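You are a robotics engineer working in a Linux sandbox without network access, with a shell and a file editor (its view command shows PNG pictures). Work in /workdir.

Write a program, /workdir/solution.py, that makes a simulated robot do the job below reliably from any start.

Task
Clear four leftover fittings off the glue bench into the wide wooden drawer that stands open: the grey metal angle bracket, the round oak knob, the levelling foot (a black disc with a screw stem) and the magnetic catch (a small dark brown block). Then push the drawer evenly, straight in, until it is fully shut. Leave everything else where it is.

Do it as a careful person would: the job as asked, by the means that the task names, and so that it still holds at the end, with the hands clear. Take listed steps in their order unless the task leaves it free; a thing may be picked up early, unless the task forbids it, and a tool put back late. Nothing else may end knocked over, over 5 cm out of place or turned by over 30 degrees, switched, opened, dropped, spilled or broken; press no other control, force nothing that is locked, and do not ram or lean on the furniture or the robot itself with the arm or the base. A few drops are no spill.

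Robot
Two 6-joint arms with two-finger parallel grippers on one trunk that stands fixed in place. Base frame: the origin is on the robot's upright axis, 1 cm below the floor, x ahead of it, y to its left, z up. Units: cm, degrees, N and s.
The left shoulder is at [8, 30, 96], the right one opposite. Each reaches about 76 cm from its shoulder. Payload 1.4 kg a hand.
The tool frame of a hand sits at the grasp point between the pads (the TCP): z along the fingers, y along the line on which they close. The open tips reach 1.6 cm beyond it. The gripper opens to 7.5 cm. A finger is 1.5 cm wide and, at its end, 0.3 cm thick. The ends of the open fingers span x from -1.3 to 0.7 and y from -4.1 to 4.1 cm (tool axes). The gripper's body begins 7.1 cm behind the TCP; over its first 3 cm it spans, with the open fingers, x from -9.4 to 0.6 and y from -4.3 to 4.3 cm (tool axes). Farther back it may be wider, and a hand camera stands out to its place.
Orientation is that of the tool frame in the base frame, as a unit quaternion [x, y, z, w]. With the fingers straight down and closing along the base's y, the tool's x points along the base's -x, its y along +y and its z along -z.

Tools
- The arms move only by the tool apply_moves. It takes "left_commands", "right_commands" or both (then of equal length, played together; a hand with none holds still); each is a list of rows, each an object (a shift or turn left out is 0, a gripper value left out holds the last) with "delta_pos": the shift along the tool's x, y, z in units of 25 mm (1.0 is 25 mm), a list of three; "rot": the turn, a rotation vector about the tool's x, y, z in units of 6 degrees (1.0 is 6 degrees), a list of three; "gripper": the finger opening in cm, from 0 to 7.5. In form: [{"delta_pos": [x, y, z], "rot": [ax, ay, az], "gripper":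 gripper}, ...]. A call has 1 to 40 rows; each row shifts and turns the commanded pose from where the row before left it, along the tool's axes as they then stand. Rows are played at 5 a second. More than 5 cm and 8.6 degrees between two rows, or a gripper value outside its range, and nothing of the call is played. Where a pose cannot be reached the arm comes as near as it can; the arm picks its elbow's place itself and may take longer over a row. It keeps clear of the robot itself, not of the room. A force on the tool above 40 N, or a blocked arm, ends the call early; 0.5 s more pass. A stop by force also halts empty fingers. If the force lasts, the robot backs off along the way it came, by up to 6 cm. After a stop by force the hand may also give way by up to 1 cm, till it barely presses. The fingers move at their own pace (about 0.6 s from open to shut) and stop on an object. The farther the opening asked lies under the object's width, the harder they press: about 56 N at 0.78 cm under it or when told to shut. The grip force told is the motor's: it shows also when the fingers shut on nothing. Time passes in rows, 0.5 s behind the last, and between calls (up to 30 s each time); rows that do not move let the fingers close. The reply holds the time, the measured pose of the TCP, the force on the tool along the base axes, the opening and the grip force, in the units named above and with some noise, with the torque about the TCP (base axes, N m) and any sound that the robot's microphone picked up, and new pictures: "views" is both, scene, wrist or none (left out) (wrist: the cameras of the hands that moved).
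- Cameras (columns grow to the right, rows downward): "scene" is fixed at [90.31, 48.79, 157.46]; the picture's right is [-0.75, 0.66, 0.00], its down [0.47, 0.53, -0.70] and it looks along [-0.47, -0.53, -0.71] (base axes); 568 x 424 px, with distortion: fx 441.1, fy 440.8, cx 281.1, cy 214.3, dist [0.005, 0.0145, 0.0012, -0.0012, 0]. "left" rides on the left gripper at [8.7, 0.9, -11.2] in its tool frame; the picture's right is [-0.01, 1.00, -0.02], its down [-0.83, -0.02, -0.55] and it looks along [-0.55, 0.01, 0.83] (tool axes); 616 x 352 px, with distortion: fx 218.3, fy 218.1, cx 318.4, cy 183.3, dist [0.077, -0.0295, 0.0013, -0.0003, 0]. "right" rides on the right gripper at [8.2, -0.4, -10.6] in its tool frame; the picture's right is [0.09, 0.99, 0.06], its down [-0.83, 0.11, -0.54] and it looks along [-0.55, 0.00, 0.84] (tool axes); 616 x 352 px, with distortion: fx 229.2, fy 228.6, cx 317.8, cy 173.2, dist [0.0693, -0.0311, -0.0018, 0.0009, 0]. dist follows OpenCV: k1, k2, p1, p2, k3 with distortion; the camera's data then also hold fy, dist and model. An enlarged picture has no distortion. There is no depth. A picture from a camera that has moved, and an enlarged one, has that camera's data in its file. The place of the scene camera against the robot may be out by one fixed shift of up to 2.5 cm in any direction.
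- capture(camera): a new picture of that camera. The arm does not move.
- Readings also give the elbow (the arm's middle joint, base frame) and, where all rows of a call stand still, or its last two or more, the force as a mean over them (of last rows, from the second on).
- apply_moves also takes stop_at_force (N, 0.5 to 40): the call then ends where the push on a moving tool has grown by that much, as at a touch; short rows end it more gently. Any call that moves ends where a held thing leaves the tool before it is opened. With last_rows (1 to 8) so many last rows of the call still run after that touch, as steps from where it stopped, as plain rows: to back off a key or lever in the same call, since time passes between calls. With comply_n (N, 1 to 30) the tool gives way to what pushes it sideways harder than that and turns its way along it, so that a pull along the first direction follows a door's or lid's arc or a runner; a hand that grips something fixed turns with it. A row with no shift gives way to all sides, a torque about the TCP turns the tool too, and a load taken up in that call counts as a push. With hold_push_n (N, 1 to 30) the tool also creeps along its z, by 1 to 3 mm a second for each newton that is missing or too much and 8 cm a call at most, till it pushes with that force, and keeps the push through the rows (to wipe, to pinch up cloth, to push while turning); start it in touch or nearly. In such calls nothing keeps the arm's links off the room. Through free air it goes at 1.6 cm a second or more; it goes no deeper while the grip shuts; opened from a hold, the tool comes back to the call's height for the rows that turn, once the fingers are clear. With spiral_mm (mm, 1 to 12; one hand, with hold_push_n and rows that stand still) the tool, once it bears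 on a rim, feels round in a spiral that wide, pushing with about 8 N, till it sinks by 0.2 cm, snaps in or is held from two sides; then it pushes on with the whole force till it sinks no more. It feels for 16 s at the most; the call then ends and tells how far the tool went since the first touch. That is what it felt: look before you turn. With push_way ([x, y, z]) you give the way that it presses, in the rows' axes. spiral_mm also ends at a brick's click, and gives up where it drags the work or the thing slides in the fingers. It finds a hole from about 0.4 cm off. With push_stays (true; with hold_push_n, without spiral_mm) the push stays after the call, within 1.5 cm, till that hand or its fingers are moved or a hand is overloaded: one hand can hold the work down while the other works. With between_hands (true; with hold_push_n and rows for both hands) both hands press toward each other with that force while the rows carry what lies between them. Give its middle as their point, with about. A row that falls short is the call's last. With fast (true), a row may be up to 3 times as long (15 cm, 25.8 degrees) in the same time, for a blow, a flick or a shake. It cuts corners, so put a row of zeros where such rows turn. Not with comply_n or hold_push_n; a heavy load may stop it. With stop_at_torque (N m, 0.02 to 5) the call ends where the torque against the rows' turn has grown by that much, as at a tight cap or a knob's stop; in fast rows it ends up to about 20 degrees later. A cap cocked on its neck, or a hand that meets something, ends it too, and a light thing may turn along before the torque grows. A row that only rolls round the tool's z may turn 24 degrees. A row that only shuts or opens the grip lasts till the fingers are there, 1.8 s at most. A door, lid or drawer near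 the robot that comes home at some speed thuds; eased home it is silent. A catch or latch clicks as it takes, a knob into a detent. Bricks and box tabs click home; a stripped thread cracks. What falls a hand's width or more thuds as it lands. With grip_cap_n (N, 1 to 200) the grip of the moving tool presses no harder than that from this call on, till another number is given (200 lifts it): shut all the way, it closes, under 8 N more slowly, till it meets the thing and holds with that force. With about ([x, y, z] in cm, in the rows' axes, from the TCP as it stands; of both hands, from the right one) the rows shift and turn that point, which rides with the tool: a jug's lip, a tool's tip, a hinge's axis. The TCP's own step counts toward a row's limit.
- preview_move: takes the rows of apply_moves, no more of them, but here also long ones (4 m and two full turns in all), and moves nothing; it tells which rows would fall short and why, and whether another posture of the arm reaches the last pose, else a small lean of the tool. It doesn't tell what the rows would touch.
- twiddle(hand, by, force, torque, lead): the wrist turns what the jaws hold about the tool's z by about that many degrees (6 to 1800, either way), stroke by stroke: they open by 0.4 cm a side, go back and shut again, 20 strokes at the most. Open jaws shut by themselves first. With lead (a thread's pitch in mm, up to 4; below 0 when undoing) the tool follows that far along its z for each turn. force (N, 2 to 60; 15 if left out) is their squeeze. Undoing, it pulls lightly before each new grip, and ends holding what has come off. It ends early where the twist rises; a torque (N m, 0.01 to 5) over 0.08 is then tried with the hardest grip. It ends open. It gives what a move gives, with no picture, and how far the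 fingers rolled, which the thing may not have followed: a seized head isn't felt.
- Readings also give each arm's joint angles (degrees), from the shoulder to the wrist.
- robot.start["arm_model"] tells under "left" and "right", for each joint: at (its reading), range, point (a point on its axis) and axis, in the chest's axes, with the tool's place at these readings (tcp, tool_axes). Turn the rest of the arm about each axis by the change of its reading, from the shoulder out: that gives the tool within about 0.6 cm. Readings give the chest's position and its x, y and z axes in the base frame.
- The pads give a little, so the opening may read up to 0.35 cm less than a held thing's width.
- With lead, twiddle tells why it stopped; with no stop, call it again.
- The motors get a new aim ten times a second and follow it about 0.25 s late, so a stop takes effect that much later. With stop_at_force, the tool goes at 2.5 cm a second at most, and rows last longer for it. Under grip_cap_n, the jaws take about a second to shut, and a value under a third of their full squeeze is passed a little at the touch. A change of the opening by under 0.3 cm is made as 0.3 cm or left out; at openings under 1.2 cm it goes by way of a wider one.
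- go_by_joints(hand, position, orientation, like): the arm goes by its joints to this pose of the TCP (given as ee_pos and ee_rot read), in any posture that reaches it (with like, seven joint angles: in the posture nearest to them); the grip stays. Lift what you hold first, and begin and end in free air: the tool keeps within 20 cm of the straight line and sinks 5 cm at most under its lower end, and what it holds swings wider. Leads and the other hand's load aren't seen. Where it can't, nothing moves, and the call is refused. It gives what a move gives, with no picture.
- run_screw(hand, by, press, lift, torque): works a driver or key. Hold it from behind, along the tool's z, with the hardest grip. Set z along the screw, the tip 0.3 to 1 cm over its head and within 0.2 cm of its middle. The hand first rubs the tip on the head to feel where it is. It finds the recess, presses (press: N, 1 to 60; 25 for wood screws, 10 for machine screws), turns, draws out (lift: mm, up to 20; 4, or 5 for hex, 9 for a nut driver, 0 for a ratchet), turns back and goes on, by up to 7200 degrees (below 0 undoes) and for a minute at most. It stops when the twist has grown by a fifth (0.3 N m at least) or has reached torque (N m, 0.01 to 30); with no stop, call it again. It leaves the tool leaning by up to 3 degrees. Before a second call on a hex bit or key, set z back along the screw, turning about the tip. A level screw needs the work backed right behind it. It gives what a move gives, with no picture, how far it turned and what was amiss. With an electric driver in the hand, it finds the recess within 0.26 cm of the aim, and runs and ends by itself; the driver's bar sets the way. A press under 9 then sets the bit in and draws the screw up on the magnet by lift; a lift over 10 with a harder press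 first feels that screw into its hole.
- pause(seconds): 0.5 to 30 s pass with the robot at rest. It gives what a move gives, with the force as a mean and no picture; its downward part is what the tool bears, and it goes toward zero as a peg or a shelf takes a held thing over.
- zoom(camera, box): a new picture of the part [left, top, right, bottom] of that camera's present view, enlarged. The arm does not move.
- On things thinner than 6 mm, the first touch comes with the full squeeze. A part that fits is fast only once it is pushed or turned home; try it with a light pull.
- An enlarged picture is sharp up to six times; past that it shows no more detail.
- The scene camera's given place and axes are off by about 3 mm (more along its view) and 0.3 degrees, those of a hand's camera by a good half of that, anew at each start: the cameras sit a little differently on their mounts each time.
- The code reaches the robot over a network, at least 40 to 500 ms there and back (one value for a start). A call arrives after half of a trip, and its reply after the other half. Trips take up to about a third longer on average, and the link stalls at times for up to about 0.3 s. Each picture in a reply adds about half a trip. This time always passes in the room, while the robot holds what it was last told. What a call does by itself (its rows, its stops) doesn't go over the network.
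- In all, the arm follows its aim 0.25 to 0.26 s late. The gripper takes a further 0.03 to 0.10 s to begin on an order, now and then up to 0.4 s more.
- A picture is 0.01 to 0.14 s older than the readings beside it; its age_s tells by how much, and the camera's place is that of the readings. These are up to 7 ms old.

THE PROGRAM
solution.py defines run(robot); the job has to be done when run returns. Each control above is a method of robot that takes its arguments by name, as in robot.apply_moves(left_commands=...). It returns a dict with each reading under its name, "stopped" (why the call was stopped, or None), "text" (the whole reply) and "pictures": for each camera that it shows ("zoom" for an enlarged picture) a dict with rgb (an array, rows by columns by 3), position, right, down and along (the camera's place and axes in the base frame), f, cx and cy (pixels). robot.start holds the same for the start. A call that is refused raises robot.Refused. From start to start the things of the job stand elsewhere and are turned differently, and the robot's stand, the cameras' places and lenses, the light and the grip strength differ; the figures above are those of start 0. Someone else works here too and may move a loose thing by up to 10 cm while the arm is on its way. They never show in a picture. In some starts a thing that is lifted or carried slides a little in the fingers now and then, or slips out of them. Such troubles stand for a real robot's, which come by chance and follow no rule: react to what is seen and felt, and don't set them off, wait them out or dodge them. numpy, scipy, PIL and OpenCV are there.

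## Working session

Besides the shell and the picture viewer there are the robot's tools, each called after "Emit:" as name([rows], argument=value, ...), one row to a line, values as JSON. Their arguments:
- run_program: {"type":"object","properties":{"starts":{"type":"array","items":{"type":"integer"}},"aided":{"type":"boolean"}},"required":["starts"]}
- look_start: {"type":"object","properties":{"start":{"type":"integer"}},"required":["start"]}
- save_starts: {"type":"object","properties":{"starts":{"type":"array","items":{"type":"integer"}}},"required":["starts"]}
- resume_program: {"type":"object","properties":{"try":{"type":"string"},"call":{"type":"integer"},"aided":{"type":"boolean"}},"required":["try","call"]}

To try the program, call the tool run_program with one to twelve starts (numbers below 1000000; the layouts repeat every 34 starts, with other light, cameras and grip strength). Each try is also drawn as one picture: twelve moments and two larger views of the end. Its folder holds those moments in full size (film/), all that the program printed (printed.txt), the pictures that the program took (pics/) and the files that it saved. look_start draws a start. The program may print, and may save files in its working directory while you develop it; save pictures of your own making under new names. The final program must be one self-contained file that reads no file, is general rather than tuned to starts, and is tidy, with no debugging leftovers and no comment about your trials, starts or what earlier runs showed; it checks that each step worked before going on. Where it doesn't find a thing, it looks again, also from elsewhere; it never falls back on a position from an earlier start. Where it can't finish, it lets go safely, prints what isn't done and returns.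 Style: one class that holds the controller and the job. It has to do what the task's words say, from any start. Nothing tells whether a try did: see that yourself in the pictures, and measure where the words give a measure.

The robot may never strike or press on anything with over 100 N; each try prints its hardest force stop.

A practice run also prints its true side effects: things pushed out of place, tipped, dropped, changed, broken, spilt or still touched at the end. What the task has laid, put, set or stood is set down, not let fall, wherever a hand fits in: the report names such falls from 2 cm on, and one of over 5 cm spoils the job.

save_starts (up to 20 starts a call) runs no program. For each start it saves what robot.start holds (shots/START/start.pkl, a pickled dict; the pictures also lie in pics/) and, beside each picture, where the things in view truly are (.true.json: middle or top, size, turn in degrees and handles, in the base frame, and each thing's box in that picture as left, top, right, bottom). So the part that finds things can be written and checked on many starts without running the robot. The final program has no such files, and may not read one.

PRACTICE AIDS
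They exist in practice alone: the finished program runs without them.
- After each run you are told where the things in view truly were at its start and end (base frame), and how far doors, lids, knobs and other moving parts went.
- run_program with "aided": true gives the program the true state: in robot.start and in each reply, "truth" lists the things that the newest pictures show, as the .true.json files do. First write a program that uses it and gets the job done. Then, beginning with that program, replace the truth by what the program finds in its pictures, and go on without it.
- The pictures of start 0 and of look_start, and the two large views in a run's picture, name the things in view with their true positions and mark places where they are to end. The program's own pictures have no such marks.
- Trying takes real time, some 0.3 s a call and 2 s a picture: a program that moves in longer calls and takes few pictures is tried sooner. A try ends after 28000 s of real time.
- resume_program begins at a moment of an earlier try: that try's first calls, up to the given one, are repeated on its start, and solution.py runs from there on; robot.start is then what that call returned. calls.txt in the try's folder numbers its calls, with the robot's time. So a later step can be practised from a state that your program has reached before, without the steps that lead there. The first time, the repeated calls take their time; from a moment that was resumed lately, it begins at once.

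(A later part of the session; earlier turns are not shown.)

```bash
cd /workdir/dev; cat p5.py
```

```text
# ---------------------------------------------------------------- the job

BENCH_HEIGHT = 87.0  # where the search for the top begins
FOLDED, MIDDLE = np.array([0, -30, 110, 70, 0, 0.0]), np.array([0, 40, 70, 45, 0, 0.0])
JOINT_DOUBT = np.array([[1, 1.5, 3, 4, 2, 4], [0.015] * 6])  # usual offset and gain of the joints' readings
BENCH_AREA = [(-44, -50, 0), (0, 50, 0)]
TRAY_SPOTS = grid(span(4, 34, 2.5), span(-19, 19, 2.5), [FLOOR])
PUSH_SPOT = np.array([PANEL_FRONT, 0, FLOOR + 6.6])  # on the shut drawer's middle line, over the handle


class DrawerJob:
    """The controller of both arms and the job that it does with them."""

    def __init__(self, robot):
        self.robot, self.state, self.stop = robot, robot.start, None
        self.scene = make_view(robot.start["pictures"]["scene"], fixed=True)
        self.scene_shift = np.zeros(3)
        self.joint_errors = {hand: np.zeros((2, 6)) for hand in SIDES}
        self.command = {hand: self.reading(hand) for hand in SIDES}
        self.mounts, self.parking = {}, {}
        for hand in SIDES:
            view, arm = make_view(robot.start["pictures"][hand]), links(hand, self.reading(hand))
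            self.mounts[hand] = Record(eye=(view.eye - arm.tcp) @ arm.axes, axes=arm.axes.T @ view.axes)
        self.bench, self.bench_views = None, []
        self.things = {}
        self.looks = []
        self.scales = {}
        self.tray_seen = np.zeros(len(TRAY_SPOTS), bool)
        self.tried = {name: [] for name in FITTINGS}
        self.set_down = set()

    # ---- moving

    def reading(self, hand):
        angles = np.array(self.state[hand + "_joint angles"])[[0, 1, 3, 4, 5, 6]] - [0, 0, 0, 0, 90, 0]
        return angles * np.where([1, 0, 0, 0, 1, 1], -SIDES[hand], 1)

    def true(self, hand, readings):
        offset, gain = self.joint_errors[hand]
        return readings + offset + gain * (readings - MIDDLE)

    def as_read(self, hand, postures):
        offset, gain = self.joint_errors[hand]
        return MIDDLE + (postures - offset - MIDDLE) / (1 + gain)

    def posture(self, hand):
        return self.true(hand, self.reading(hand))

    def arm(self, hand):
        """Where the arm truly is."""
        return links(hand, self.posture(hand))

    def aim(self, hand):
        """The true posture that the arm was last sent to."""
        return self.true(hand, self.command[hand])

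    def gap(self, hand):
        return self.state[hand + "_finger_gap"]

    def holds(self, hand):
        """Whether something keeps the shut fingers apart."""
        return self.gap(hand) > 0.08

    def limits(self, hand):
        """The true postures between which the joints can both be sent and go."""
        return np.maximum(LOWEST, self.true(hand, LOWEST)), np.minimum(HIGHEST, self.true(hand, HIGHEST))

    def feasible(self, hand, postures, spare=0.0):
        low, high = self.limits(hand)
        return ((postures >= low + spare) & (postures <= high - spare)).all(-1) & (postures[..., 2] > STRETCHED + 0.01)

    def play(self, hand, postures, pace=3.0, gripper=None, **options):
        """Runs through the postures at `pace` cm a row; tells whether it got through."""
        path = np.vstack([self.command[hand], self.as_read(hand, np.clip(postures, *self.limits(hand)))])
        arm = links(hand, path)
        twist = norm(to_rotvec(arm.axes[:-1].swapaxes(1, 2) @ arm.axes[1:]))
        run = np.r_[0, np.cumsum(np.maximum(norm(np.diff(arm.tcp, axis=0)), twist / 2.2) + 1e-6)]
        marks = span(0, run[-1], pace)
        path = np.array([np.interp(np.r_[marks, marks[-1]], run, joint) for joint in path.T]).T
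        arm = links(hand, path)
        rows = [{"delta_pos": ((arm.tcp[k + 1] - arm.tcp[k]) @ arm.axes[k] / 2.5).tolist(),
                 "rot": (to_rotvec(arm.axes[k].T @ arm.axes[k + 1]) / 6).tolist()} for k in range(len(path) - 1)]
        if gripper is not None:
            rows[0]["gripper"] = float(np.clip(gripper, 0, 7.5))
        for first in range(0, len(rows), 40):
            self.state = self.robot.apply_moves(**{hand + "_commands": rows[first:first + 40]}, **options)
            self.stop = self.state["stopped"]
            if self.stop or "out of reach" in self.state["text"]:
                dbg("STOPPED", self.state["stopped"], [l for l in self.state["text"].splitlines() if "reach" in l or "sound" in l])  # DBG
                dbg_move(self, hand)  # DBG
                self.command[hand] = np.clip(self.reading(hand), LOWEST, HIGHEST)
                self.renew_aim(hand)
                return False
        self.command[hand] = path[-1]
        dbg_move(self, hand)  # DBG
        return True

    def shift(self, hand, by, twist=np.zeros(3), **options):
        """Moves the tool's aim in a straight line."""
        aim = links(hand, self.aim(hand))
        return self.play(hand, straight(hand, self.aim(hand), aim.tcp + by, from_rotvec(twist) @ aim.axes), **options)

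    def grip(self, hand, opening):
        self.state = self.robot.apply_moves(**{hand + "_commands": [{"gripper": float(min(opening, 7.5))}, {}, {}]})
        dbg_move(self, hand)  # DBG

    def settle(self, hand, goal, axes, within=0.25):
        """Leads the soft arm until it truly rests at the pose; gives the miss that is left."""
        tcp = links(hand, solve(hand, goal, axes)).tcp
        for _ in range(4):
            now, aim = self.arm(hand), links(hand, self.aim(hand))
            miss, twist = tcp - now.tcp, to_rotvec(axes @ now.axes.T)
            if norm(miss) < within and norm(twist) < 2.5:
                break
            lead = np.clip(aim.tcp + miss - tcp, -2.2, 2.2)
            lean = from_rotvec(np.clip(to_rotvec(aim.axes @ axes.T) + 0.7 * twist, -4, 4))
            if not self.play(hand, straight(hand, self.aim(hand), tcp + lead, lean @ axes), pace=0.6):
                break
        dbg("  settled", goal - self.arm(hand).tcp, to_rotvec(axes @ self.arm(hand).axes.T))  # DBG
        return goal - self.arm(hand).tcp

    def renew_aim(self, hand):
        """In free air, makes the robot's commanded pose and the one kept here the same again."""
        arm = links(hand, self.command[hand])
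        try:
            self.state = self.robot.go_by_joints(hand=hand, position=arm.tcp.tolist(),
                                                 orientation=Rotation.from_matrix(arm.axes).as_quat().tolist(),
                                                 like=list(self.state[hand + "_joint angles"]))
        except self.robot.Refused:
            dbg("refused")  # DBG
            return
        if self.state["stopped"]:
            dbg("STOPPED in renew", self.state["stopped"])  # DBG
            self.command[hand] = self.reading(hand)
        dbg_move(self, hand)  # DBG

    def gear(self, hand, gap, load=None):
        """The balls that ride on the tool; `load` is a thing given in the tool's frame."""
        mount = self.mounts[hand]
        gear = hand_balls(gap, mount.eye - 1.4 * mount.axes[:, 2])
        if load:
            gear["load"] = balls(np.vstack(solid(load))[::3 if KINDS[load.name].round else 1], 0.0)
        return gear

    def loose_obstacles(self, *without):
        return [item for name, thing in self.things.items() if name not in without for item in obstacles_of(thing)]

    def fixed_obstacles(self, opening=None, floor=True):
        """The bench and the drawer, with or without the drawer's floor."""
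        boxes = furniture(self.bench.opening if opening is None else opening)
        boxes[0, :, 1] = -200, 200
        boxes = np.r_[boxes if floor else np.delete(boxes, 2, 0), [[(-75, -200, -80), (PANEL_FRONT, 200, -8)]]]
        return [obstacle(*box, self.bench.origin, self.bench.axes) for box in boxes]

    def obstacles(self, opening=None, floor=True):
        """All that the arms must keep clear of."""
        return TRUNK + self.fixed_obstacles(opening, floor) + self.loose_obstacles()

    def room(self, hand, postures, gear, obstacles):
        """The least free distance around the arm in each posture."""
        groups = arm_balls(hand, postures, gear)
        del groups["upper arm"]
        return clearance(np.concatenate(list(groups.values()), 1), obstacles).min(1)

    def route(self, hand, start, goal, gear):
        """The lowest of a few ways between two postures that keeps clear of everything, or None."""
        def raised(posture, height):
            arm = links(hand, posture)
            way = straight(hand, posture, arm.tcp + UP * max(0, self.bench.origin[2] + height - arm.tcp[2]), arm.axes)
            return np.clip(way, *self.limits(hand))

        def lack(way, obstacles, ample):
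            free, tcp = self.room(hand, way, gear, obstacles), links(hand, way).tcp
            wanted = np.minimum(free[0] + 0.15 * norm(tcp - tcp[0]), free[-1] + 0.15 * norm(tcp - tcp[-1])) - 0.3
            return np.maximum(0, np.minimum(wanted, ample) - free).max()

        ways, others = [], self.obstacles()[len(TRUNK):]
        for height in (-99, -4, 4, 7, 10, 14, 19, 25):
            rise, drop = raised(start, height), raised(goal, height)[::-1]
            way = np.vstack([rise, span(rise[-1], drop[0], 1.5), drop])
            if lack(way, TRUNK, 0) < 0.8 and lack(way, others, 1.2) < 0.7:
                ways.append((lack(way, others, 3.0), way))
                if ways[-1][0] == 0:
                    break
        dbg("route", bool(ways), [round(w[0], 1) for w in ways], height, goal)  # DBG
        return min(ways, key=lambda way: way[0])[1] if ways else None

    def travel(self, hand, goal, gripper=None, load=None):
        """Goes to a posture by a clear way; tells whether it got there."""
        way = self.route(hand, self.aim(hand), goal, self.gear(hand, max(self.gap(hand), gripper or 0), load))
        if way is None or not self.play(hand, way, 2.0 if load else 3.0, gripper):
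            return False
        now, aim = self.arm(hand), links(hand, self.aim(hand))
        if norm(now.tcp - aim.tcp) > 1.8 or norm(to_rotvec(now.axes @ aim.axes.T)) > 2.5:
            dbg("DRIFT")  # DBG
            self.renew_aim(hand)
        return True

    def park(self, hand):
        if np.abs(self.command[hand] - self.parking[hand]).max() > 5:
            self.travel(hand, self.true(hand, self.parking[hand]))

    def clear_the_view(self):
        """Lifts both hands and folds the arms where they hide least from the scene camera."""
        work = grid(span(30, 85, 5), span(-40, 40, 5), (BENCH_HEIGHT + FLOOR, BENCH_HEIGHT))
        row, column, seen = cells(self.scene, project(self.scene, work))
        for hand, side in SIDES.items():
            def hiding(posture):
                cover = self.cover(self.scene, hand, posture)
                return (cover[row, column] & seen).sum() + 0.03 * abs(posture[0] - 60 * side)

            self.parking[hand] = min((FOLDED + [side * yaw, 0, 0, 0, 0, 0] for yaw in range(0, 121, 20)), key=hiding)
            self.shift(hand, 12 * UP)
            folded = FOLDED + [self.command[hand][0], 0, 0, 0, 0, 0]
            self.play(hand, np.r_[span(self.command[hand], folded, 2), span(folded, self.parking[hand], 2)])
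            self.renew_aim(hand)

    # ---- looking

    def cover(self, view, hand, posture, margin=3.0):
        """The pixels that an arm may hide."""
        bulges = np.r_[np.eye(3), -np.eye(3)]
        groups = arm_balls(hand, posture, self.gear(hand, self.gap(hand)))
        return silhouette(view, [(group[0, :, None, :3] + (group[0, :, None, 3:] + margin) * bulges).reshape(-1, 3)
                                 for name, group in groups.items() if view.fixed or name not in ("stalk", "camera")])

    def scene_view(self, points=None):
        """A new picture of the scene camera, enlarged on the points if there are any."""
        if points is None:
            picture = self.robot.capture(camera="scene")["pictures"]["scene"]
        else:
            pixels = project(self.scene, points)
            low = np.clip(pixels.min(0) - 8, 0, self.scene.size - 60)
            high = np.clip(pixels.max(0) + 8, low + 60, self.scene.size)
            picture = self.robot.zoom(camera="scene", box=[int(v) for v in (*low, *high)])["pictures"]["zoom"]
        view = make_view(picture, fixed=True)
        view.eye = self.scene.eye
        for hand in SIDES:
            view.open &= ~self.cover(view, hand, self.posture(hand), 1.5)
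        return view

    def camera_pose(self, hand, posture):
        arm, mount = links(hand, posture), self.mounts[hand]
        return arm.tcp + arm.axes @ mount.eye, arm.axes @ mount.axes

    def hand_view(self, hand):
        view = make_view(self.robot.capture(camera=hand)["pictures"][hand])
        posture = self.posture(hand)
        view.eye, view.axes = self.camera_pose(hand, posture)
        view.open &= ~self.cover(view, hand, posture, 0.25)
        return view

    def tray_area(self):
        return [(-10, 1 - HALF_TRAY, FLOOR), (self.bench.opening + TRAY_FRONT - 1, HALF_TRAY - 1, FLOOR)]

    def drawer_view(self, opening):
        return self.scene_view(to_room(self.bench, block((0, -27, FLOOR), (opening, 27, RIM))))

    def note_opening(self, opening):
        """Moves the drawer on the map, with all that lies in it."""
        for name in filter(self.stowed, self.things):
            self.things[name].place = self.things[name].place + (opening - self.bench.opening) * self.bench.axes[:, 0]
        self.bench.opening = opening

    def look_at_drawer(self):
        """With the arms out of the way, corrects the drawer's opening where the picture speaks for another."""
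        def score(opening):
            bench = Record(**{**vars(self.bench), "opening": opening})
            return furniture_score(views, bench, 2.0, 1)(np.zeros((1, 5)))[0]

        for hand in SIDES:
            self.park(hand)
        self.bench_views = [self.scene_view(), self.drawer_view(FULLY_OPEN)]
        views = [masked(view, self.bench, furniture(0)[:1], 1 / pixel_size(view, self.bench.origin))
                 for view in self.bench_views]
        best = max(span(0, FULLY_OPEN, 0.25), key=score)
        dbg("DRAWER", self.bench.opening, score(self.bench.opening), best, score(best))  # DBG
        if score(best) > score(self.bench.opening) + 12:
            self.note_opening(best)
        dbg_view(self, self.bench_views[1], "drawer")  # DBG

    def find_furniture(self):
        """Finds the bench, the drawer and the things that have to stay; tells whether it is sure of them."""
        view = self.scene_view()
        self.bench = find_bench(view, BENCH_HEIGHT)
        sure = self.bench.score > 60
        dbg("bench", self.bench)  # DBG
        close = self.drawer_view(self.bench.opening)
        self.bench_views = [view, close]
        self.bench = fit_bench(self.bench_views, self.bench, (2, 1, 0), (0.4, 0.4, 0.6, 0.2, 0.4))
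        self.seen_top = self.bench.origin[2] - self.scene_shift[2]
        for name in BYSTANDERS:
            for thing in search(view, name, self.bench, [(-55, -65, 0), (0, 65, 0)])[:1]:
                if thing.score > KINDS[name].sure:
                    self.things[name] = thing
        self.find_wedges(close)
        dbg_view(self, view, "scene"); dbg_view(self, close, "drawer")  # DBG
        return sure

    def find_wedges(self, view):
        view = into_tray(view, self.bench)
        self.tray_seen |= shows(view, to_room(self.bench, TRAY_SPOTS[:, None] + ring(3, 0))).all(1)
        for thing in search(view, "wedge", self.bench, self.tray_area()):
            corners = to_bench(self.bench, solid(thing)[0])
            inside = corners[:, 0].max() < self.bench.opening + TRAY_FRONT and np.abs(corners[:, 1]).max() < HALF_TRAY
            new = all(norm(thing.place - other.place) > 5 for other in self.things.values())
            if inside and new and thing.score > 0.75 * KINDS["wedge"].sure:
                dbg("wedge", to_bench(self.bench, thing.place), thing.score)  # DBG
                self.things["wedge %d" % sum(other.name == "wedge" for other in self.things.values())] = thing

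    def stowed(self, name):
        return name in self.things and self.things[name].place[2] < self.bench.origin[2] + RIM

    def find_fittings(self, views, area, bar=1.0):
        """Looks for the missing fittings in an area; tells whether none is missing any more."""
        if area[0][2] < 0:
            views = [into_tray(view, self.bench) for view in views]
        for name in sorted(set(FITTINGS) - set(self.things), key=lambda name: -KINDS[name].sure):
            kind, found = KINDS[name], []
            for rests in ([np.eye(3)], kind.tipped):
                if not any(thing.score > 1.12 * kind.sure for thing in found):
                    found += [thing for view in views
                              for thing in search(view, name, self.bench, area, rests, self.scales.get(name))[:4]
                              if all(norm(footing(thing) - footing(other)) > 0.7 * radius_of(other.name)
                                     for other in self.things.values())]
            found = [(thing.score - 0.04 * (thing.axes[2, 2] < 0.9), thing) for thing in found]
            score, thing = max(found, key=lambda item: item[0], default=(0, None))
            dbg("find", name, [(to_bench(self.bench, t.place).round(1), round(s, 2), round(t.axes[2, 2], 1)) for s, t in sorted(found, key=lambda i: -i[0])[:1]])  # DBG
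            if score > bar * kind.sure:
                self.things[name] = thing
        for view in views: dbg_view(self, view, "find")  # DBG
        return set(FITTINGS) <= set(self.things)

    def survey(self, bar=1.0):
        """Searches the whole top with the scene camera."""
        tiles = [to_room(self.bench, block((x - 13, y - 17, 0), (x + 13, y + 17, 4)))
                 for x, y in product((-10, -32), (-42, -14, 14, 42))]
        views = [self.scene_view(tile) for tile in tiles if shows(self.scene, tile).any()]
        return self.find_fittings(views, BENCH_AREA, bar)

    def look_around(self, hand, spot, reach):
        """Searches near a spot of the top or the drawer's floor, with the hand's camera and then the scene's."""
        middle = to_bench(self.bench, spot)
        low, high = BENCH_AREA if middle[2] > RIM else self.tray_area()
        area = [np.clip(middle + side * reach, low, high) for side in (-1, 1)]
        return (self.find_fittings([self.hand_view(hand)], area)
                or self.find_fittings([self.scene_view(to_room(self.bench, block(area[0] - 2, area[1] + 4)))], area))

    def look_everywhere(self):
        """Searches the top and the drawer with the arms out of the way, and then from the hands."""
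        for hand in SIDES:
            self.park(hand)
        tray = self.tray_area()
        if self.survey() or self.find_fittings([self.scene_view(to_room(self.bench, block(*tray)))], tray):
            return True
        targets = [(np.mean(tray, 0) + [4, y, 0], tray) for y in (-10, 10)] + [([-14, y, 0], BENCH_AREA) for y in (0, -24, 24)]
        for hand in self.hands():
            if self.calibrate(hand):
                for point, area in targets:
                    for posture in self.viewpoints(hand, to_room(self.bench, point), 2):
                        if self.travel(hand, posture, 7.5) and self.find_fittings([self.hand_view(hand)], area, 0.9):
                            return True
                self.park(hand)
        return False

    def hands(self):
        """The hands, the one nearer to the bench first."""
        return sorted(SIDES, key=lambda hand: to_bench(self.bench, pivot_of(hand))[0])

    def viewpoints(self, hand, point, count):
        """Postures, well apart, from which the hand's camera sees the point."""
        around, up, distance = grid(span(-60, 60, 15), (30, 40, 50, 65, 80), (22, 28, 34, 40, 46, 52, 60)).T
        outward = heading(point - pivot_of(hand))
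        sights = turn(2, outward + around) @ turn(1, 90 + up)
        axes = sights @ turn(1, 21)
        eyes = point - sights[..., 2] * distance[:, None]
        postures = solve(hand, eyes - axes @ self.mounts[hand].eye, axes)
        good = self.feasible(hand, postures, 3)
        good &= self.room(hand, postures, self.gear(hand, 7.5), self.obstacles()) >= 5
        good &= links(hand, postures).tcp[:, 2] > self.bench.origin[2] + 10
        good &= ~hidden(np.tile(to_bench(self.bench, point + UP), (len(eyes), 1)), to_bench(self.bench, eyes),
                        furniture(self.bench.opening))
        cost, chosen = np.where(good, distance / 12 + np.abs(up - 50) / 30 + np.abs(around) / 90, np.inf), []
        while len(chosen) < count and np.isfinite(cost.min()):
            chosen.append(cost.argmin())
            apart = norm(eyes - eyes[chosen[-1]])
            cost = np.where(apart < 5, np.inf, cost + np.maximum(0, 22 - apart) / 5)
        return postures[chosen]

    # ---- calibrating

    def calibrate(self, hand):
        """Learns the arm's joint offsets and the scene camera's shift from the hand camera's view of known things."""
        if self.calibrated(hand):
            return True
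        places = [thing.place for name, thing in self.things.items() if name in FITTINGS and not self.stowed(name)]
        middle = np.mean(places + [to_room(self.bench, [-8, 0, 0])], 0)
        tray = to_room(self.bench, [self.bench.opening / 2, 0, FLOOR])
        far = [place for place in places if 73 < norm((place - pivot_of(hand))[:2]) < 84]
        for posture in np.vstack([self.viewpoints(hand, tray, 1), self.viewpoints(hand, middle, 3),
                                  *[self.viewpoints(hand, place, 1) for place in far]]):
            if self.travel(hand, posture, gripper=7.5):
                self.find_wedges(self.learn_from_view(hand))
        self.bench = fit_bench(self.bench_views, self.bench, (1, 0), (0.4, 0.4, 0, 0, 0.4))
        return self.calibrated(hand)

    def calibrated(self, hand):
        return sum(len(look.sightings) >= 2 for look in self.looks if look.hand == hand) >= 2

    def learn_from_view(self, hand):
        view = self.hand_view(hand)
        look = Record(hand=hand, reading=self.reading(hand), sightings=[])
        look.axes, look.weight = attitude(view, self.bench.axes, 2.5 if self.calibrated(hand) else 10)
        self.looks.append(look)
        self.adjust()
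        view.eye, view.axes = self.camera_pose(hand, self.posture(hand))
        marks = [thing for thing in self.things.values() if shows(view, thing.place)
                 and thing.by_scene and thing.score > 0.8 * KINDS[thing.name].sure and thing.name != "core panel"
                 and not hidden(to_bench(self.bench, solid(thing)[0] + 0.2 * UP), to_bench(self.bench, view.eye),
                                furniture(self.bench.opening)).any()]
        reach = 1.5 if self.calibrated(hand) else 4.5
        shifts = grid(*[span(-reach, reach, 0.6)] * 3, [0], [0])
        votes = sum(outline_score(view, thing, 3, 0.6)(shifts) for thing in marks) - 0.004 * norm(shifts) ** 2
        for thing in marks:
            seen = sight(view, thing, 0.8, shifts[votes.argmax(), :3])
            if seen:
                look.sightings.append(Record(ray=thing.place - self.scene.eye, level=thing.place[2] - self.bench.origin[2],
                                             local=(thing.place + seen.shift - view.eye) @ view.axes,
                                             weight=seen.weight @ view.axes))
        dbg("learn", hand, shifts[votes.argmax(), :3], len(look.sightings), "of", len(marks))  # DBG
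        self.adjust()
        view.eye, view.axes = self.camera_pose(hand, self.posture(hand))
        dbg_view(self, view, "learn")  # DBG
        return view

    def adjust(self):
        """Fits the scene camera's shift, the top's height and the joints' errors to all that the hands saw."""
        given = self.scene.eye - self.scene_shift

        def errors(x):
            eye, self.joint_errors = given + x[:3], dict(zip(SIDES, x[4:].reshape(2, 2, 6) * JOINT_DOUBT))
            out = [x[:3] / 1.3, [(x[3] - x[2] - self.seen_top) / 1.2], x[4:]]
            # Whatever the joints' errors, the fingertips lie near where they are read.
            out += [(links(hand, self.true(hand, MIDDLE)).tcp - links(hand, MIDDLE).tcp) / 0.5 for hand in SIDES]
            for look in self.looks:
                place, axes = self.camera_pose(look.hand, self.true(look.hand, look.reading))
                out.append(look.weight @ to_rotvec(axes @ look.axes.T))
                for seen in look.sightings:
                    point = eye + seen.ray * (x[3] + seen.level - eye[2]) / seen.ray[2]
                    out.append(seen.weight @ ((point - place) @ axes - seen.local))
            return np.concatenate(out)

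        joints = np.ravel(list(self.joint_errors.values()) / JOINT_DOUBT)
        x = least_squares(errors, np.r_[self.scene_shift, self.bench.origin[2], joints], loss="soft_l1", f_scale=1.5).x
        dbg("adjust", x[:4], (x[4:].reshape(2, 2, 6) * JOINT_DOUBT)[:, 0].round(1).ravel(), "rms %.2f" % errors(x)[34:].std())  # DBG
        old_eye, eye, rise = self.scene.eye, given + x[:3], x[3] - self.bench.origin[2]

        def moved(point):
            growth = (point[2] + rise - eye[2]) / (point[2] - old_eye[2])
            return eye + (point - old_eye) * growth, growth

        for thing in self.things.values():
            thing.place, growth = moved(thing.place)
            thing.scale *= growth
        self.bench.origin = moved(self.bench.origin)[0]
        for view in [self.scene, *self.bench_views]:
            view.eye = eye
        self.scene_shift, self.joint_errors = x[:3], dict(zip(SIDES, x[4:].reshape(2, 2, 6) * JOINT_DOUBT))
```

```bash
cd /workdir/dev; cat p6.py
```

```text
    # ---- planning

    def cheapest(self, batches, stations, rules):
        """The best of the candidate poses that keep the rules at all stations of their way in, or None."""
        best = None
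        for batch in sorted(batches, key=lambda batch: batch.cost.min(initial=np.inf)):
            postures = solve(batch.hand, batch.tcp, batch.axes)
            arm = links(batch.hand, postures)
            stretch = np.maximum(0, norm(arm.cuff - arm.shoulder) + 1 - UPPER_ARM - FOREARM)
            cost = (batch.cost + 2 * stretch ** 2 + 0.6 * (not self.calibrated(batch.hand))
                    + 0.5 * ~self.feasible(batch.hand, postures, 7))
            cost[~self.feasible(batch.hand, postures, 2)] = np.inf
            order = np.argsort(cost)
            for first in range(0, len(order), 150):
                some = order[first:first + 150]
                some = some[cost[some] < (best.cost if best else np.inf)]
                if not len(some):
                    break
                total = cost[some] + self.crowding(batch, some, stations, rules)
                if total.min() < (best.cost if best else np.inf):
                    k = some[total.argmin()]
                    best = Record(**{**vars(batch), "tcp": batch.tcp[k], "axes": batch.axes[k], "way": batch.way[k],
                                     "cost": total.min(), "index": k})
        return best

    def crowding(self, batch, some, stations, rules):
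        """The cost of tight spots on the way in; a rule names groups of balls, obstacles, least and ample room."""
        gear, cost = self.gear(batch.hand, batch.opening, batch.load), np.zeros(len(some))
        for back in stations:
            alive = np.isfinite(cost)
            k = some[alive]
            postures = solve(batch.hand, batch.tcp[k] + back * batch.way[k], batch.axes[k])
            groups = arm_balls(batch.hand, postures, gear)
            here = np.where(self.feasible(batch.hand, postures, 2), 0, np.inf)
            for names, items, least, ample in rules:
                free = clearance(np.concatenate([groups[name] for name in names], 1), items, ample).min(1)
                here = here + np.where(free < least, np.inf, 2.5 * (1 - free / ample) ** 2)
            cost[alive] = np.maximum(cost[alive], here)
        return cost

    def doubts(self, name, hand, tcp, axes):
        """The cost of coming at a fitting in a way that has failed on it, or with the camera too low to see it."""
        height = (tcp + axes @ self.mounts[hand].eye)[:, 2] - footing(self.things[name])[2]
        repeats = sum((axes * old).sum((1, 2)) > 2.9 for used, old in self.tried[name] if used == hand)
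        return 1.2 * repeats + np.maximum(0, 3.5 - height) ** 2 / 5

    def fingers(self, hand, gap):
        return np.vstack([self.gear(hand, gap)[finger] for finger in FINGERS])

    def lowest(self, axes, spheres):
        """For each attitude, the lowest point of these balls as seen from the TCP."""
        ball = spheres[(axes[:, 2] @ spheres[:, :3].T - spheres[:, 3]).argmin(1)]
        return (axes @ ball[:, :3, None])[..., 0] - ball[:, 3:] * UP

    def plan_pinch(self, name, hoe_hand=None):
        """A pose for pinching a fitting; with `hoe_hand`, one that makes a hoe of the bracket in that hand."""
        thing, kind, batches = self.things[name], KINDS[name], []
        leans = grid(span(-15, 85, 5), span(-40, 40, 10), span(-110, 110, 10))
        comfort = (((leans - [15, 0, 0]) / [45, 40, 160]) ** 2).sum(1)
        for hand, (point, axis, width, slant, price) in [(hoe_hand, HOE_HOLD)] if hoe_hand else product(SIDES, kind.holds):
            point, axis, width = thing.place + thing.scale * thing.axes @ point, thing.axes[:, axis], thing.scale * width
            axes = leaning(hand, point, leans)
            along = np.minimum(np.abs(axes[..., 1] @ axis), 1)
            askew = np.degrees(np.arcsin(along) if kind.round else np.arccos(along))
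            slope = np.degrees(np.arcsin(np.abs(axes[:, 2, 1])))
            cost = price + comfort + 2 * (askew / slant) ** 2 + (slope / 22) ** 2 + self.doubts(name, hand, point, axes)
            if hoe_hand:
                cost += 30 * (1 + (axes @ unit(TOOL)) @ thing.axes[:, 2])
            axes, cost = axes[askew <= slant], cost[askew <= slant]
            way = unit(UP - (not self.stowed(name)) * (axes[:, 2, 1:2] * axes[..., 1] + 0.6 * axes[..., 2]))
            for depth, spare in product([0] if hoe_hand else [0, 0.8], (1.8, 3.2, 4.6)):
                opening, tcp = min(7.5, width + spare), point - depth * axes[..., 2]
                low = tcp + self.lowest(axes, self.fingers(hand, opening))
                lift = np.maximum(0, footing(thing)[2] + 0.12 - low[:, 2])
                batches.append(Record(hand=hand, tcp=tcp + lift[:, None] * UP, axes=axes, way=way, opening=opening,
                                      axis=axis, slack=1.2, load=None,
                                      cost=np.where(lift < 0.6, cost + depth + lift + 0.05 * spare, np.inf)))
        rules = [(FINGERS, self.loose_obstacles(name), 0.25, 1.8), (BODY, self.obstacles(), 0, 2.0),
                 (FINGERS, obstacles_of(thing), 0.35, 1.2)]
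        stations = (0, 1.5, 3, 5, 8)
        if self.stowed(name):
            rules += [(FINGERS, self.fixed_obstacles(floor=False), 0.5, 2.0)]
            stations += (24, 19, 14)
        return self.cheapest(batches, stations, rules)

    def plan_drag(self, name, hoe_hand=None, hoe=None):
        """A pose that sets the shut fingertips on a far fitting, or the hoe behind it, and the pull from there."""
        thing, kind, batches = self.things[name], KINDS[name], []
        leans = grid(span(40, 90, 2), span(-30, 30, 5), span(-110, 110, 10))
        for hand in [hoe_hand] if hoe else SIDES:
            outward = turn(2, heading(thing.place - pivot_of(hand)))
            axes = leaning(hand, thing.place, leans)
            if hoe:
                end, spheres = hoe.place + hoe.scale * hoe.axes @ HOE_BLADE, self.gear(hand, 0, hoe)["load"]
                extent = ((np.vstack(solid(thing)) - footing(thing)) @ outward[:, 0]).max()
                aims = [(footing(thing) + (extent + 1.2) * outward[:, 0], 1.5, 0, 0)]
                ease = 30 * (1 + (axes @ hoe.axes)[:, 2, 0]) + 15 * (1 + (axes @ hoe.axes[:, 2]) @ outward[:, 0])
            else:
                end, spheres = FINGERTIP, self.fingers(hand, 0)
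                aims = [(thing.place + thing.scale * (outward if kind.round else thing.axes) @ point, *rest)
                        for point, *rest in kind.presses if thing.axes[2, 2] > 0.9]
                ease = np.where((self.lowest(axes, spheres) * axes[..., 2]).sum(1) > 1.2,
                                ((leans[:, 0] - 55) / 40) ** 2 + axes[:, 2, 0] ** 2, np.inf)
            for point, slack, veer, price in aims:
                pull, detour = self.plan_pull(hand, name, veer, 15 if hoe or veer else 60)
                goals = point - axes @ end * [1, 1, 0] - self.lowest(axes, spheres) * UP
                tcp = links(hand, solve(hand, goals, axes)).tcp - 0.02 * outward[:, 0]
                short = norm(goals - tcp)
                cost = price + detour + ease + 3 * (short / slack) ** 2 + self.doubts(name, hand, tcp, axes)
                way = np.tile(UP if hoe else unit(UP - 0.3 * outward[:, 0]), (len(tcp), 1))
                batches.append(Record(hand=hand, tcp=tcp, axes=axes, way=way, opening=0.0, load=hoe, goals=goals,
                                      slack=slack + 1, pull=pull, cost=np.where(short < slack + 1.2, cost, np.inf)))
        rules = [(FINGERS + ("load",) * bool(hoe), self.loose_obstacles(name, hoe and HOE), 0.25, 1.8),
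                 (BODY, TRUNK + self.fixed_obstacles() + self.loose_obstacles(hoe and HOE), 0, 2.0)]
        plan = self.cheapest(batches, (0,) if hoe else (0, 3, 8), rules)
        if plan:
            plan.tcp = plan.goals[plan.index]
        return plan

    def plan_rake(self, name):
        """A pinch on the bracket with which it gets behind a fitting that is too far for the fingers."""
        hand = min(SIDES, key=lambda hand: norm(self.things[name].place - pivot_of(hand)))
        pinch = name != HOE and HOE in self.things and self.plan_pinch(HOE, hand)
        return pinch if pinch and self.plan_drag(name, hand, self.as_held(self.things[HOE], pinch, pinch)) else None

    def plan_pull(self, hand, name, veer, leeway):
        """The way toward the arm along which a fitting stays on the top and clear of the others, and its cost."""
        start = footing(self.things[name])
        home = (pivot_of(hand) - start) * [1, 1, 0]
        angle, length = grid(span(veer - leeway, veer + leeway, 7.5), span(3, 9, 1)).T
        pulls = turn(2, heading(home) + angle)[..., 0] * length[:, None]
        track = start + pulls[:, None] * np.array([0.4, 0.7, 1])[:, None] + UP
        free = clearance(balls(track, radius_of(name)), self.loose_obstacles(name), 2.5)
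        brink = to_bench(self.bench, start + pulls)[:, 0]
        good = (free.min(1) > 0.2) & (brink < max(-5, to_bench(self.bench, start)[0] - 1))
        cost = np.maximum(0, norm(home - pulls) - 66) + 0.2 * length + np.abs(angle - veer) / 15 - free[:, -1]
        cost = np.where(good, cost / 6, np.inf)
        return pulls[cost.argmin()], cost.min()

    def plan_set_down(self, hand, load, opening):
        """A pose that stands the load, given in the tool's frame, on a free part of the drawer's floor."""
        leans = grid(span(-10, 70, 10), span(-30, 30, 15), span(-105, 105, 15))
        gear = self.gear(hand, opening, load)
        tipping = np.degrees(np.arccos(np.clip(leaning(hand, self.bench.origin, leans)[:, 2] @ load.up, -1, 1)))
        leans, tipping = leans[tipping < 60], tipping[tipping < 60]
        walls = self.obstacles(floor=False)
        spots = to_room(self.bench, TRAY_SPOTS)
        free = clearance(balls(spots + UP, radius_of(load.name)), walls)
        usable = (free > 0.5) & (TRAY_SPOTS[:, 0] < self.bench.opening + TRAY_FRONT)
        axes = leaning(hand, spots[usable, None], leans).reshape(-1, 3, 3)
        under_load = self.lowest(axes, gear["load"])[:, 2]
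        under = np.minimum(under_load, self.lowest(axes, self.fingers(hand, opening))[:, 2])
        tcp = np.repeat(spots[usable], len(leans), 0) - axes @ gear["load"][:, :3].mean(0) * [1, 1, 0] - under[:, None] * UP
        cost = ((2.0 * ~self.tray_seen + (1 - free / 5) ** 2)[usable, None] + (tipping / 18) ** 2
                + (((leans - [15, 0, 0]) / [90, 50, 160]) ** 2).sum(1)).ravel() + 2 * (under_load - under)
        batch = Record(hand=hand, tcp=tcp, axes=axes, way=np.tile(UP, (len(tcp), 1)), opening=opening, load=load, cost=cost)
        rules = [(FINGERS + ("load",), walls, 0.8, 3.5), (BODY, self.obstacles(), 0.8, 3.5)]
        return self.cheapest([batch], (0, 14, 24, 7, 19), rules)

    def plan_push(self, hand):
        """Postures that lower the shut fingertips before the drawer and lead them home along its middle line."""
        down, aside, roll = grid(span(0, 120, 6), span(-50, 50, 10), span(-165, 180, 15)).T
        axes = self.bench.axes @ turn(2, 180) @ turn(1, 90 + down) @ turn(0, aside) @ turn(2, roll)
        gear, front = self.gear(hand, 0), max(self.bench.opening + 3.5, 10)
        stations = np.r_[grid(span(-0.5, front, 2.5), [0], [0]), grid([front], [0], (2.5, 5, 7.5))]
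        paths, totals = np.zeros((1, 0, 6)), np.zeros(1)
        for station in stations:
            tip = to_room(self.bench, PUSH_SPOT + station)
            postures = solve(hand, tip - axes @ FINGERTIP, axes)
            postures = postures[self.feasible(hand, postures, 3)]
            arm, groups = links(hand, postures), arm_balls(hand, postures, gear)
            pushing = (FINGER[:, 1] > -4) & (station[0] < self.bench.opening + 3)
            spheres = np.hstack([groups[name] for name in BODY] + [groups[name][:, ~pushing] for name in FINGERS])
            free = clearance(spheres, self.obstacles(opening=min(station[0], self.bench.opening)), 3.0).min(1)
            lever = sum(share * norm(np.cross(tip - joint, self.bench.axes[:, 0])) ** 2
                        for share, joint in ((1, arm.cuff), (1, arm.wrist), (0.3, arm.shoulder)))
            cost = lever / 200 + 3 * (1 - free / 3) ** 2 + ~self.feasible(hand, postures, 12)
            change = norm(postures[:, None, None] - paths[:, -1:]).sum(2)
            through = totals + np.where(change < 30, (change / 25) ** 2, np.inf)
            good = (free > 0.3) & np.isfinite(through.min(1))
            if not good.any():
                return None
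            paths = np.concatenate([paths[through.argmin(1)], postures[:, None]], 1)[good]
            totals = (through.min(1) + cost)[good]
        for k in np.argsort(totals)[:100:5]:
            path = paths[k, ::-1]
            if self.route(hand, self.aim(hand), path[0], self.gear(hand, self.gap(hand))) is not None:
                return Record(hand=hand, descent=path[:4], path=path[3:], cost=totals[k] / len(path))
        return None
```

```bash
cd /workdir/dev; cat p7.py p8.py
```

```text
    # ---- handling the fittings

    def take_turn(self, hand):
        """Puts the other arm away and makes this one ready."""
        for other in set(SIDES) - {hand}:
            self.park(other)
        return self.calibrate(hand)

    def forget(self, name):
        """Takes a fitting off the map, as its place is no longer known."""
        thing = self.things.pop(name)
        self.scales[name] = thing.scale
        self.set_down.discard(name)
        return thing

    def close_in(self, name, plan):
        """Brings the hand to the planned pose under the eye of its camera; tells whether the fitting is there."""
        hand, thing = plan.hand, self.things[name]
        self.tried[name].append((hand, plan.axes))
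        certainty, pull, lead = np.diag(np.array([0.7, 0.7, 0.4]) ** -2), np.zeros(3), np.zeros(3)
        stations = (8, 4, 0 if plan.opening else 1.5)
        for back in stations:
            tcp = plan.tcp + lead + back * plan.way
            if back == stations[0]:
                arrived = self.travel(hand, solve(hand, tcp, plan.axes), plan.opening, plan.load)
            else:
                arrived = self.shift(hand, tcp - self.arm(hand).tcp, pace=0.8)
            if not arrived:
                return False
            if back == stations[-1]:
                self.settle(hand, tcp, plan.axes)
            view = self.hand_view(hand)
            seen = sight(view, thing, 0.6 + back / 8, lead)
            dbg("sight", name, back, seen and (seen.shift, round(seen.yaw), round(seen.score, 2)))  # DBG
            dbg_view(self, view, "in%d" % back, [changed(thing, np.r_[seen.shift, seen.yaw, 0])] if seen else [])  # DBG
            if seen and abs(seen.yaw) < 14:
                certainty = certainty + seen.weight.T @ seen.weight
                pull = pull + seen.weight.T @ seen.weight @ seen.shift
                lead = np.linalg.solve(certainty, pull)
            elif back != stations[-1]:
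                return False
        dbg("LEAD", name, lead)  # DBG
        self.things[name] = changed(thing, np.r_[lead, 0, 0])
        miss = self.settle(hand, plan.tcp + lead + back * UP, plan.axes, 0.3)
        return norm(miss[:2]) < plan.slack and abs(miss[2]) < 1.2

    def back_off(self, plan):
        self.shift(plan.hand, 8 * plan.way, pace=1.2)
        self.renew_aim(plan.hand)

    def as_held(self, thing, plan, tool):
        """The thing in the tool's frame, once the pads have turned it square to themselves."""
        along = (plan.axis @ plan.axes[:, 1]) * plan.axes[:, 1]
        square = Rotation.align_vectors([plan.axis - along if KINDS[thing.name].round else along], [plan.axis])[0]
        square = tool.axes.T @ square.as_matrix()
        return Record(name=thing.name, scale=thing.scale, axes=square @ thing.axes, up=square @ UP,
                      place=square @ (thing.place - tool.tcp))

    def pick(self, name, plan):
        """Pinches and lifts a fitting; gives it in the tool's frame, or None."""
        hand, load = plan.hand, None
        if self.close_in(name, plan):
            load = self.as_held(self.things[name], plan, self.arm(hand))
            self.grip(hand, 0)
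            dbg("GAP", name, self.gap(hand))  # DBG
        thing = self.forget(name)
        if load and self.holds(hand) and self.shift(hand, 3.5 * unit(plan.way + UP), pace=0.8) and self.holds(hand):
            dbg_view(self, self.hand_view(hand), "lifted")  # DBG
            return load
        self.grip(hand, plan.opening)
        self.back_off(plan)
        self.grip(hand, 7.5)
        self.look_around(hand, thing.place, 13)
        return None

    def carry(self, hand, load, plan):
        """Carries the load, only over the top and the drawer, to just above its place; tells whether it came along."""
        arm = self.arm(hand)
        here = to_bench(self.bench, arm.tcp)
        goals = [solve(hand, plan.tcp + 24 * UP, plan.axes)]
        if abs(here[1]) > HALF_TRAY - 4:
            gate = to_room(self.bench, [np.clip(here[0], -8, -3), np.sign(here[1]) * (HALF_TRAY - 7), here[2]])
            axes = turn(2, heading(gate - pivot_of(hand)) - heading(arm.tcp - pivot_of(hand))) @ arm.axes
            gates = solve(hand, gate + span(0, 10, 1)[:, None] * UP, axes)
            good = self.feasible(hand, gates) & (self.room(hand, gates, self.gear(hand, self.gap(hand), load), self.obstacles()) > 2.5)
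            goals = [*gates[good][:1], *goals]
        return (all(self.travel(hand, goal, load=load) for goal in goals)
                and self.shift(hand, plan.tcp + 2 * UP - self.arm(hand).tcp, pace=2.0))

    def behind(self, hand):
        """How far the hand stays above its aim."""
        return self.arm(hand).tcp[2] - links(hand, self.aim(hand)).tcp[2]

    def touch_down(self, hand, drop):
        """Lowers the hand until it stays behind its aim, which should be after `drop`; gives by how much it does."""
        free = self.behind(hand)
        for step in (drop + 0.5, 0.6, 0.6, 0.6, 0.6):
            if not self.shift(hand, -step * UP, pace=0.4) or self.behind(hand) > max(free, 0.1) + 0.55:
                break
        dbg("touch", free, self.behind(hand))  # DBG
        return self.behind(hand) - free

    def put_away(self, hand, load):
        """Stands the held fitting in the drawer, then looks whether it is there."""
        name, opening = load.name, min(7.5, self.gap(hand) + 2)
        place = self.plan_set_down(hand, load, opening)
        dbg("place", place and (place.cost, to_bench(self.bench, place.tcp), solve(hand, place.tcp, place.axes)))  # DBG
        if place is None:
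            arm = self.arm(hand)
            low = arm.tcp + self.lowest(arm.axes[None], self.gear(hand, 0, load)["load"])[0]
            self.touch_down(hand, (low[2] - self.bench.origin[2]) % -FLOOR)
            self.grip(hand, opening)
            self.shift(hand, 9 * UP, pace=1.2)
        elif self.carry(hand, load, place):
            pressed = self.touch_down(hand, self.arm(hand).tcp[2] - place.tcp[2])
            dbg("SETDOWN", name, self.arm(hand).tcp - place.tcp)  # DBG
            self.shift(hand, max(0, pressed - 0.3) * UP, pace=0.4)
            arm = self.arm(hand)
            delivered = self.holds(hand) and norm(arm.tcp - place.tcp) < 3.5
            if delivered:
                self.set_down.add(name)
            self.grip(hand, opening)
            self.shift(hand, 9 * UP, pace=1.2)
            self.grip(hand, 7.5)
            self.look_around(hand, place.tcp, 6)
            if delivered and name not in self.things:
                self.things[name] = Record(name=name, scale=load.scale, place=arm.tcp + arm.axes @ load.place,
                                           axes=arm.axes @ load.axes, by_scene=False)
        else:
            self.grip(hand, 5)
            self.look_around(hand, self.arm(hand).tcp, 14)

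    def stow(self, name, plan):
        load = self.pick(name, plan)
        if load:
            self.put_away(plan.hand, load)

    def drag(self, name, plan):
        """Draws a far fitting nearer, then looks where it has got to."""
        hand, moved = plan.hand, np.zeros(3)
        if self.close_in(name, plan):
            pressed = self.touch_down(hand, 1.5)
            dbg_view(self, self.hand_view(hand), "pressed")  # DBG
            if plan.load:
                self.shift(hand, np.clip(pressed, 0, 1) * UP, pace=0.4)
            self.shift(hand, plan.pull, pace=0.4)
            dbg_view(self, self.hand_view(hand), "pulled")  # DBG
            if plan.load:
                self.shift(hand, -1.5 * unit(plan.pull), pace=0.4)
            moved = plan.pull
        spot = self.forget(name).place + moved / 2
        self.back_off(plan)
        self.look_around(hand, spot, 13)

    def rake(self, name, plan):
        """Draws a fitting nearer with the bracket, and then puts the bracket away."""
        hand, hoe = plan.hand, self.pick(HOE, plan)
        for _ in range(3):
            if hoe and self.holds(hand) and name in self.things and norm(self.things[name].place - pivot_of(hand)) > 74:
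                stroke = self.plan_drag(name, hand, hoe)
                dbg("DRAG hoe", stroke and (stroke.cost, solve(hand, stroke.tcp, stroke.axes)))  # DBG
                if stroke:
                    self.drag(name, stroke)
        if hoe and self.holds(hand):
            self.put_away(hand, hoe)

    def choices(self, name, attempts):
        """The ways to get on with a fitting, each with its cost."""
        pinch = self.plan_pinch(name)
        ways = [(pinch.cost, self.stow, pinch)] if pinch else []
        if not self.stowed(name) and not (pinch and pinch.cost < 6):
            drag = self.plan_drag(name)
            ways += [(drag.cost + 6, self.drag, drag)] if drag else []
            rake = all(cost + attempts > 16 for cost, _, _ in ways) and self.plan_rake(name)
            ways += [(16 - attempts, self.rake, rake)] if rake else []
        turn_cost = attempts + norm(self.things[name].place - self.bench.origin) / 10
        return [Record(name=name, cost=cost + turn_cost, action=action, plan=plan) for cost, action, plan in ways]

    def clear_bench(self):
        """Stows the fittings one by one; gives the names of those that aren't in the drawer."""
        attempts, searches = dict.fromkeys(FITTINGS, 0), 0
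        while True:
            if not set(FITTINGS) <= set(self.things) and searches < 2:
                searches += not self.look_everywhere()
            waiting = [name for name in FITTINGS if name in self.things and name not in self.set_down]
            choices = [choice for name in waiting if attempts[name] < 7 for choice in self.choices(name, attempts[name])]
            if any(choice.action == self.rake for choice in choices):
                choices = [choice for choice in choices if choice.name != HOE]
            if not choices:
                return [name for name in FITTINGS if not self.stowed(name)]
            best = min(choices, key=lambda choice: choice.cost)
            dbg("\nPLAN", best.action.__name__, best.name, best.plan.hand, "%.1f" % best.plan.cost, solve(best.plan.hand, best.plan.tcp, best.plan.axes).round(), "%.1f" % best.plan.opening)  # DBG
            # Calibrating an arm moves the map, so a plan made before it is made again.
            ready = self.calibrated(best.plan.hand)
            attempts[best.name] += not self.take_turn(best.plan.hand) or ready
            if ready:
                best.action(best.name, best.plan)

    # ---- shutting the drawer

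    def on_panel(self, arm):
        """The fingertips' place against the middle of the shut drawer's front."""
        return to_bench(self.bench, arm.tcp + arm.axes @ FINGERTIP) - PUSH_SPOT

    def push(self, plan):
        """Pushes along the middle line until the drawer stands firm; tells whether that is at its shut place."""
        hand, running, firm = plan.hand, 0.0, False
        marks = self.on_panel(links(hand, plan.path))[::-1, 0]
        tip = self.on_panel(self.arm(hand))
        deepest, force = tip[0], 0.0
        for _ in range(45):
            step = np.clip(min(tip[0] - 1.5, (36 - force) / 5), 0.9, 4)
            goal = np.r_[tip[0] - step, np.clip(tip[1:], -0.5, 0.5)]
            axes = links(hand, [np.interp(goal[0], marks, joint) for joint in plan.path[::-1].T]).axes
            posture = solve(hand, to_room(self.bench, goal + PUSH_SPOT) - axes @ FINGERTIP, axes)
            # The soft joints keep the lead that they have built up against the drawer.
            posture += self.command[hand] - self.reading(hand)
            through = self.play(hand, span(self.aim(hand), posture, 1), pace=0.15 + 0.14 * step)
            before, tip = tip, self.on_panel(self.arm(hand))
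            deepest, force = min(deepest, tip[0]), self.state[hand + "_ft_force"] @ self.bench.axes[:, 0]
            dbg("push", tip, "%.1f" % force, [l for l in self.state["text"].splitlines() if "sound" in l or "hear" in l])  # DBG
            if before[0] - tip[0] > 0.25:
                running = force
            else:
                firm = force > (np.clip(running + 10, 20, 33) if tip[0] < 1 else 33)
            if firm or not through or deepest < -2:
                break
        self.note_opening(np.clip(deepest, 0, self.bench.opening))
        return bool(firm or self.stop) and abs(deepest) < 1.5

    def shut_drawer(self):
        """Pushes the drawer home and looks whether it is there; tells whether it is shut."""
        failures = dict.fromkeys(SIDES, 0)
        self.look_at_drawer()
        for _ in range(5):
            plans = [plan for plan in map(self.plan_push, SIDES) if plan]
            if not plans:
                return False
            plan = min(plans, key=lambda plan: plan.cost + 4 * failures[plan.hand])
            hand, start, home = plan.hand, links(plan.hand, plan.path[0]), False
            dbg("\nPUSH", hand, plan.cost, plan.path[0], plan.path[-1])  # DBG
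            if not self.calibrated(hand):
                failures[hand] += 3 * (not self.take_turn(hand))
                continue
            self.take_turn(hand)
            if self.travel(hand, plan.descent[0], gripper=0):
                if self.play(hand, plan.descent, pace=0.6) and norm(self.settle(hand, start.tcp, start.axes, 0.5)) < 1:
                    home = self.push(plan)
                    behind = self.on_panel(links(hand, plan.path))[:, 0] > self.bench.opening
                    self.play(hand, plan.path[behind][::-1][:5], pace=1.2)
                    dbg("SHUT", home); dbg_view(self, self.hand_view(hand), "after")  # DBG
                else:
                    self.shift(hand, 8 * UP, pace=1.2)
            self.look_at_drawer()
            if home and self.bench.opening < 1.5:
                return True
            failures[hand] += 1
        return False

    # ---- the whole job

    def work(self):
        """Does the job; gives what is left undone, if anything."""
        self.clear_the_view()
        if not self.find_furniture():
            return "the bench and its open drawer were not found; nothing was touched"
        self.survey(0.85)
        left = self.clear_bench()
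        dbg_state(self, "cleared")  # DBG
        if left:
            return "not in the drawer: %s; so the drawer is left open" % ", ".join(left)
        return None if self.shut_drawer() else "the drawer is not fully shut"


def run(robot):
    job = DrawerJob(robot)
    undone = job.work()
    for hand in SIDES:
        job.park(hand)
    print("NOT DONE: " + undone if undone else "Done: the four fittings are in the drawer, and it is shut.")
```

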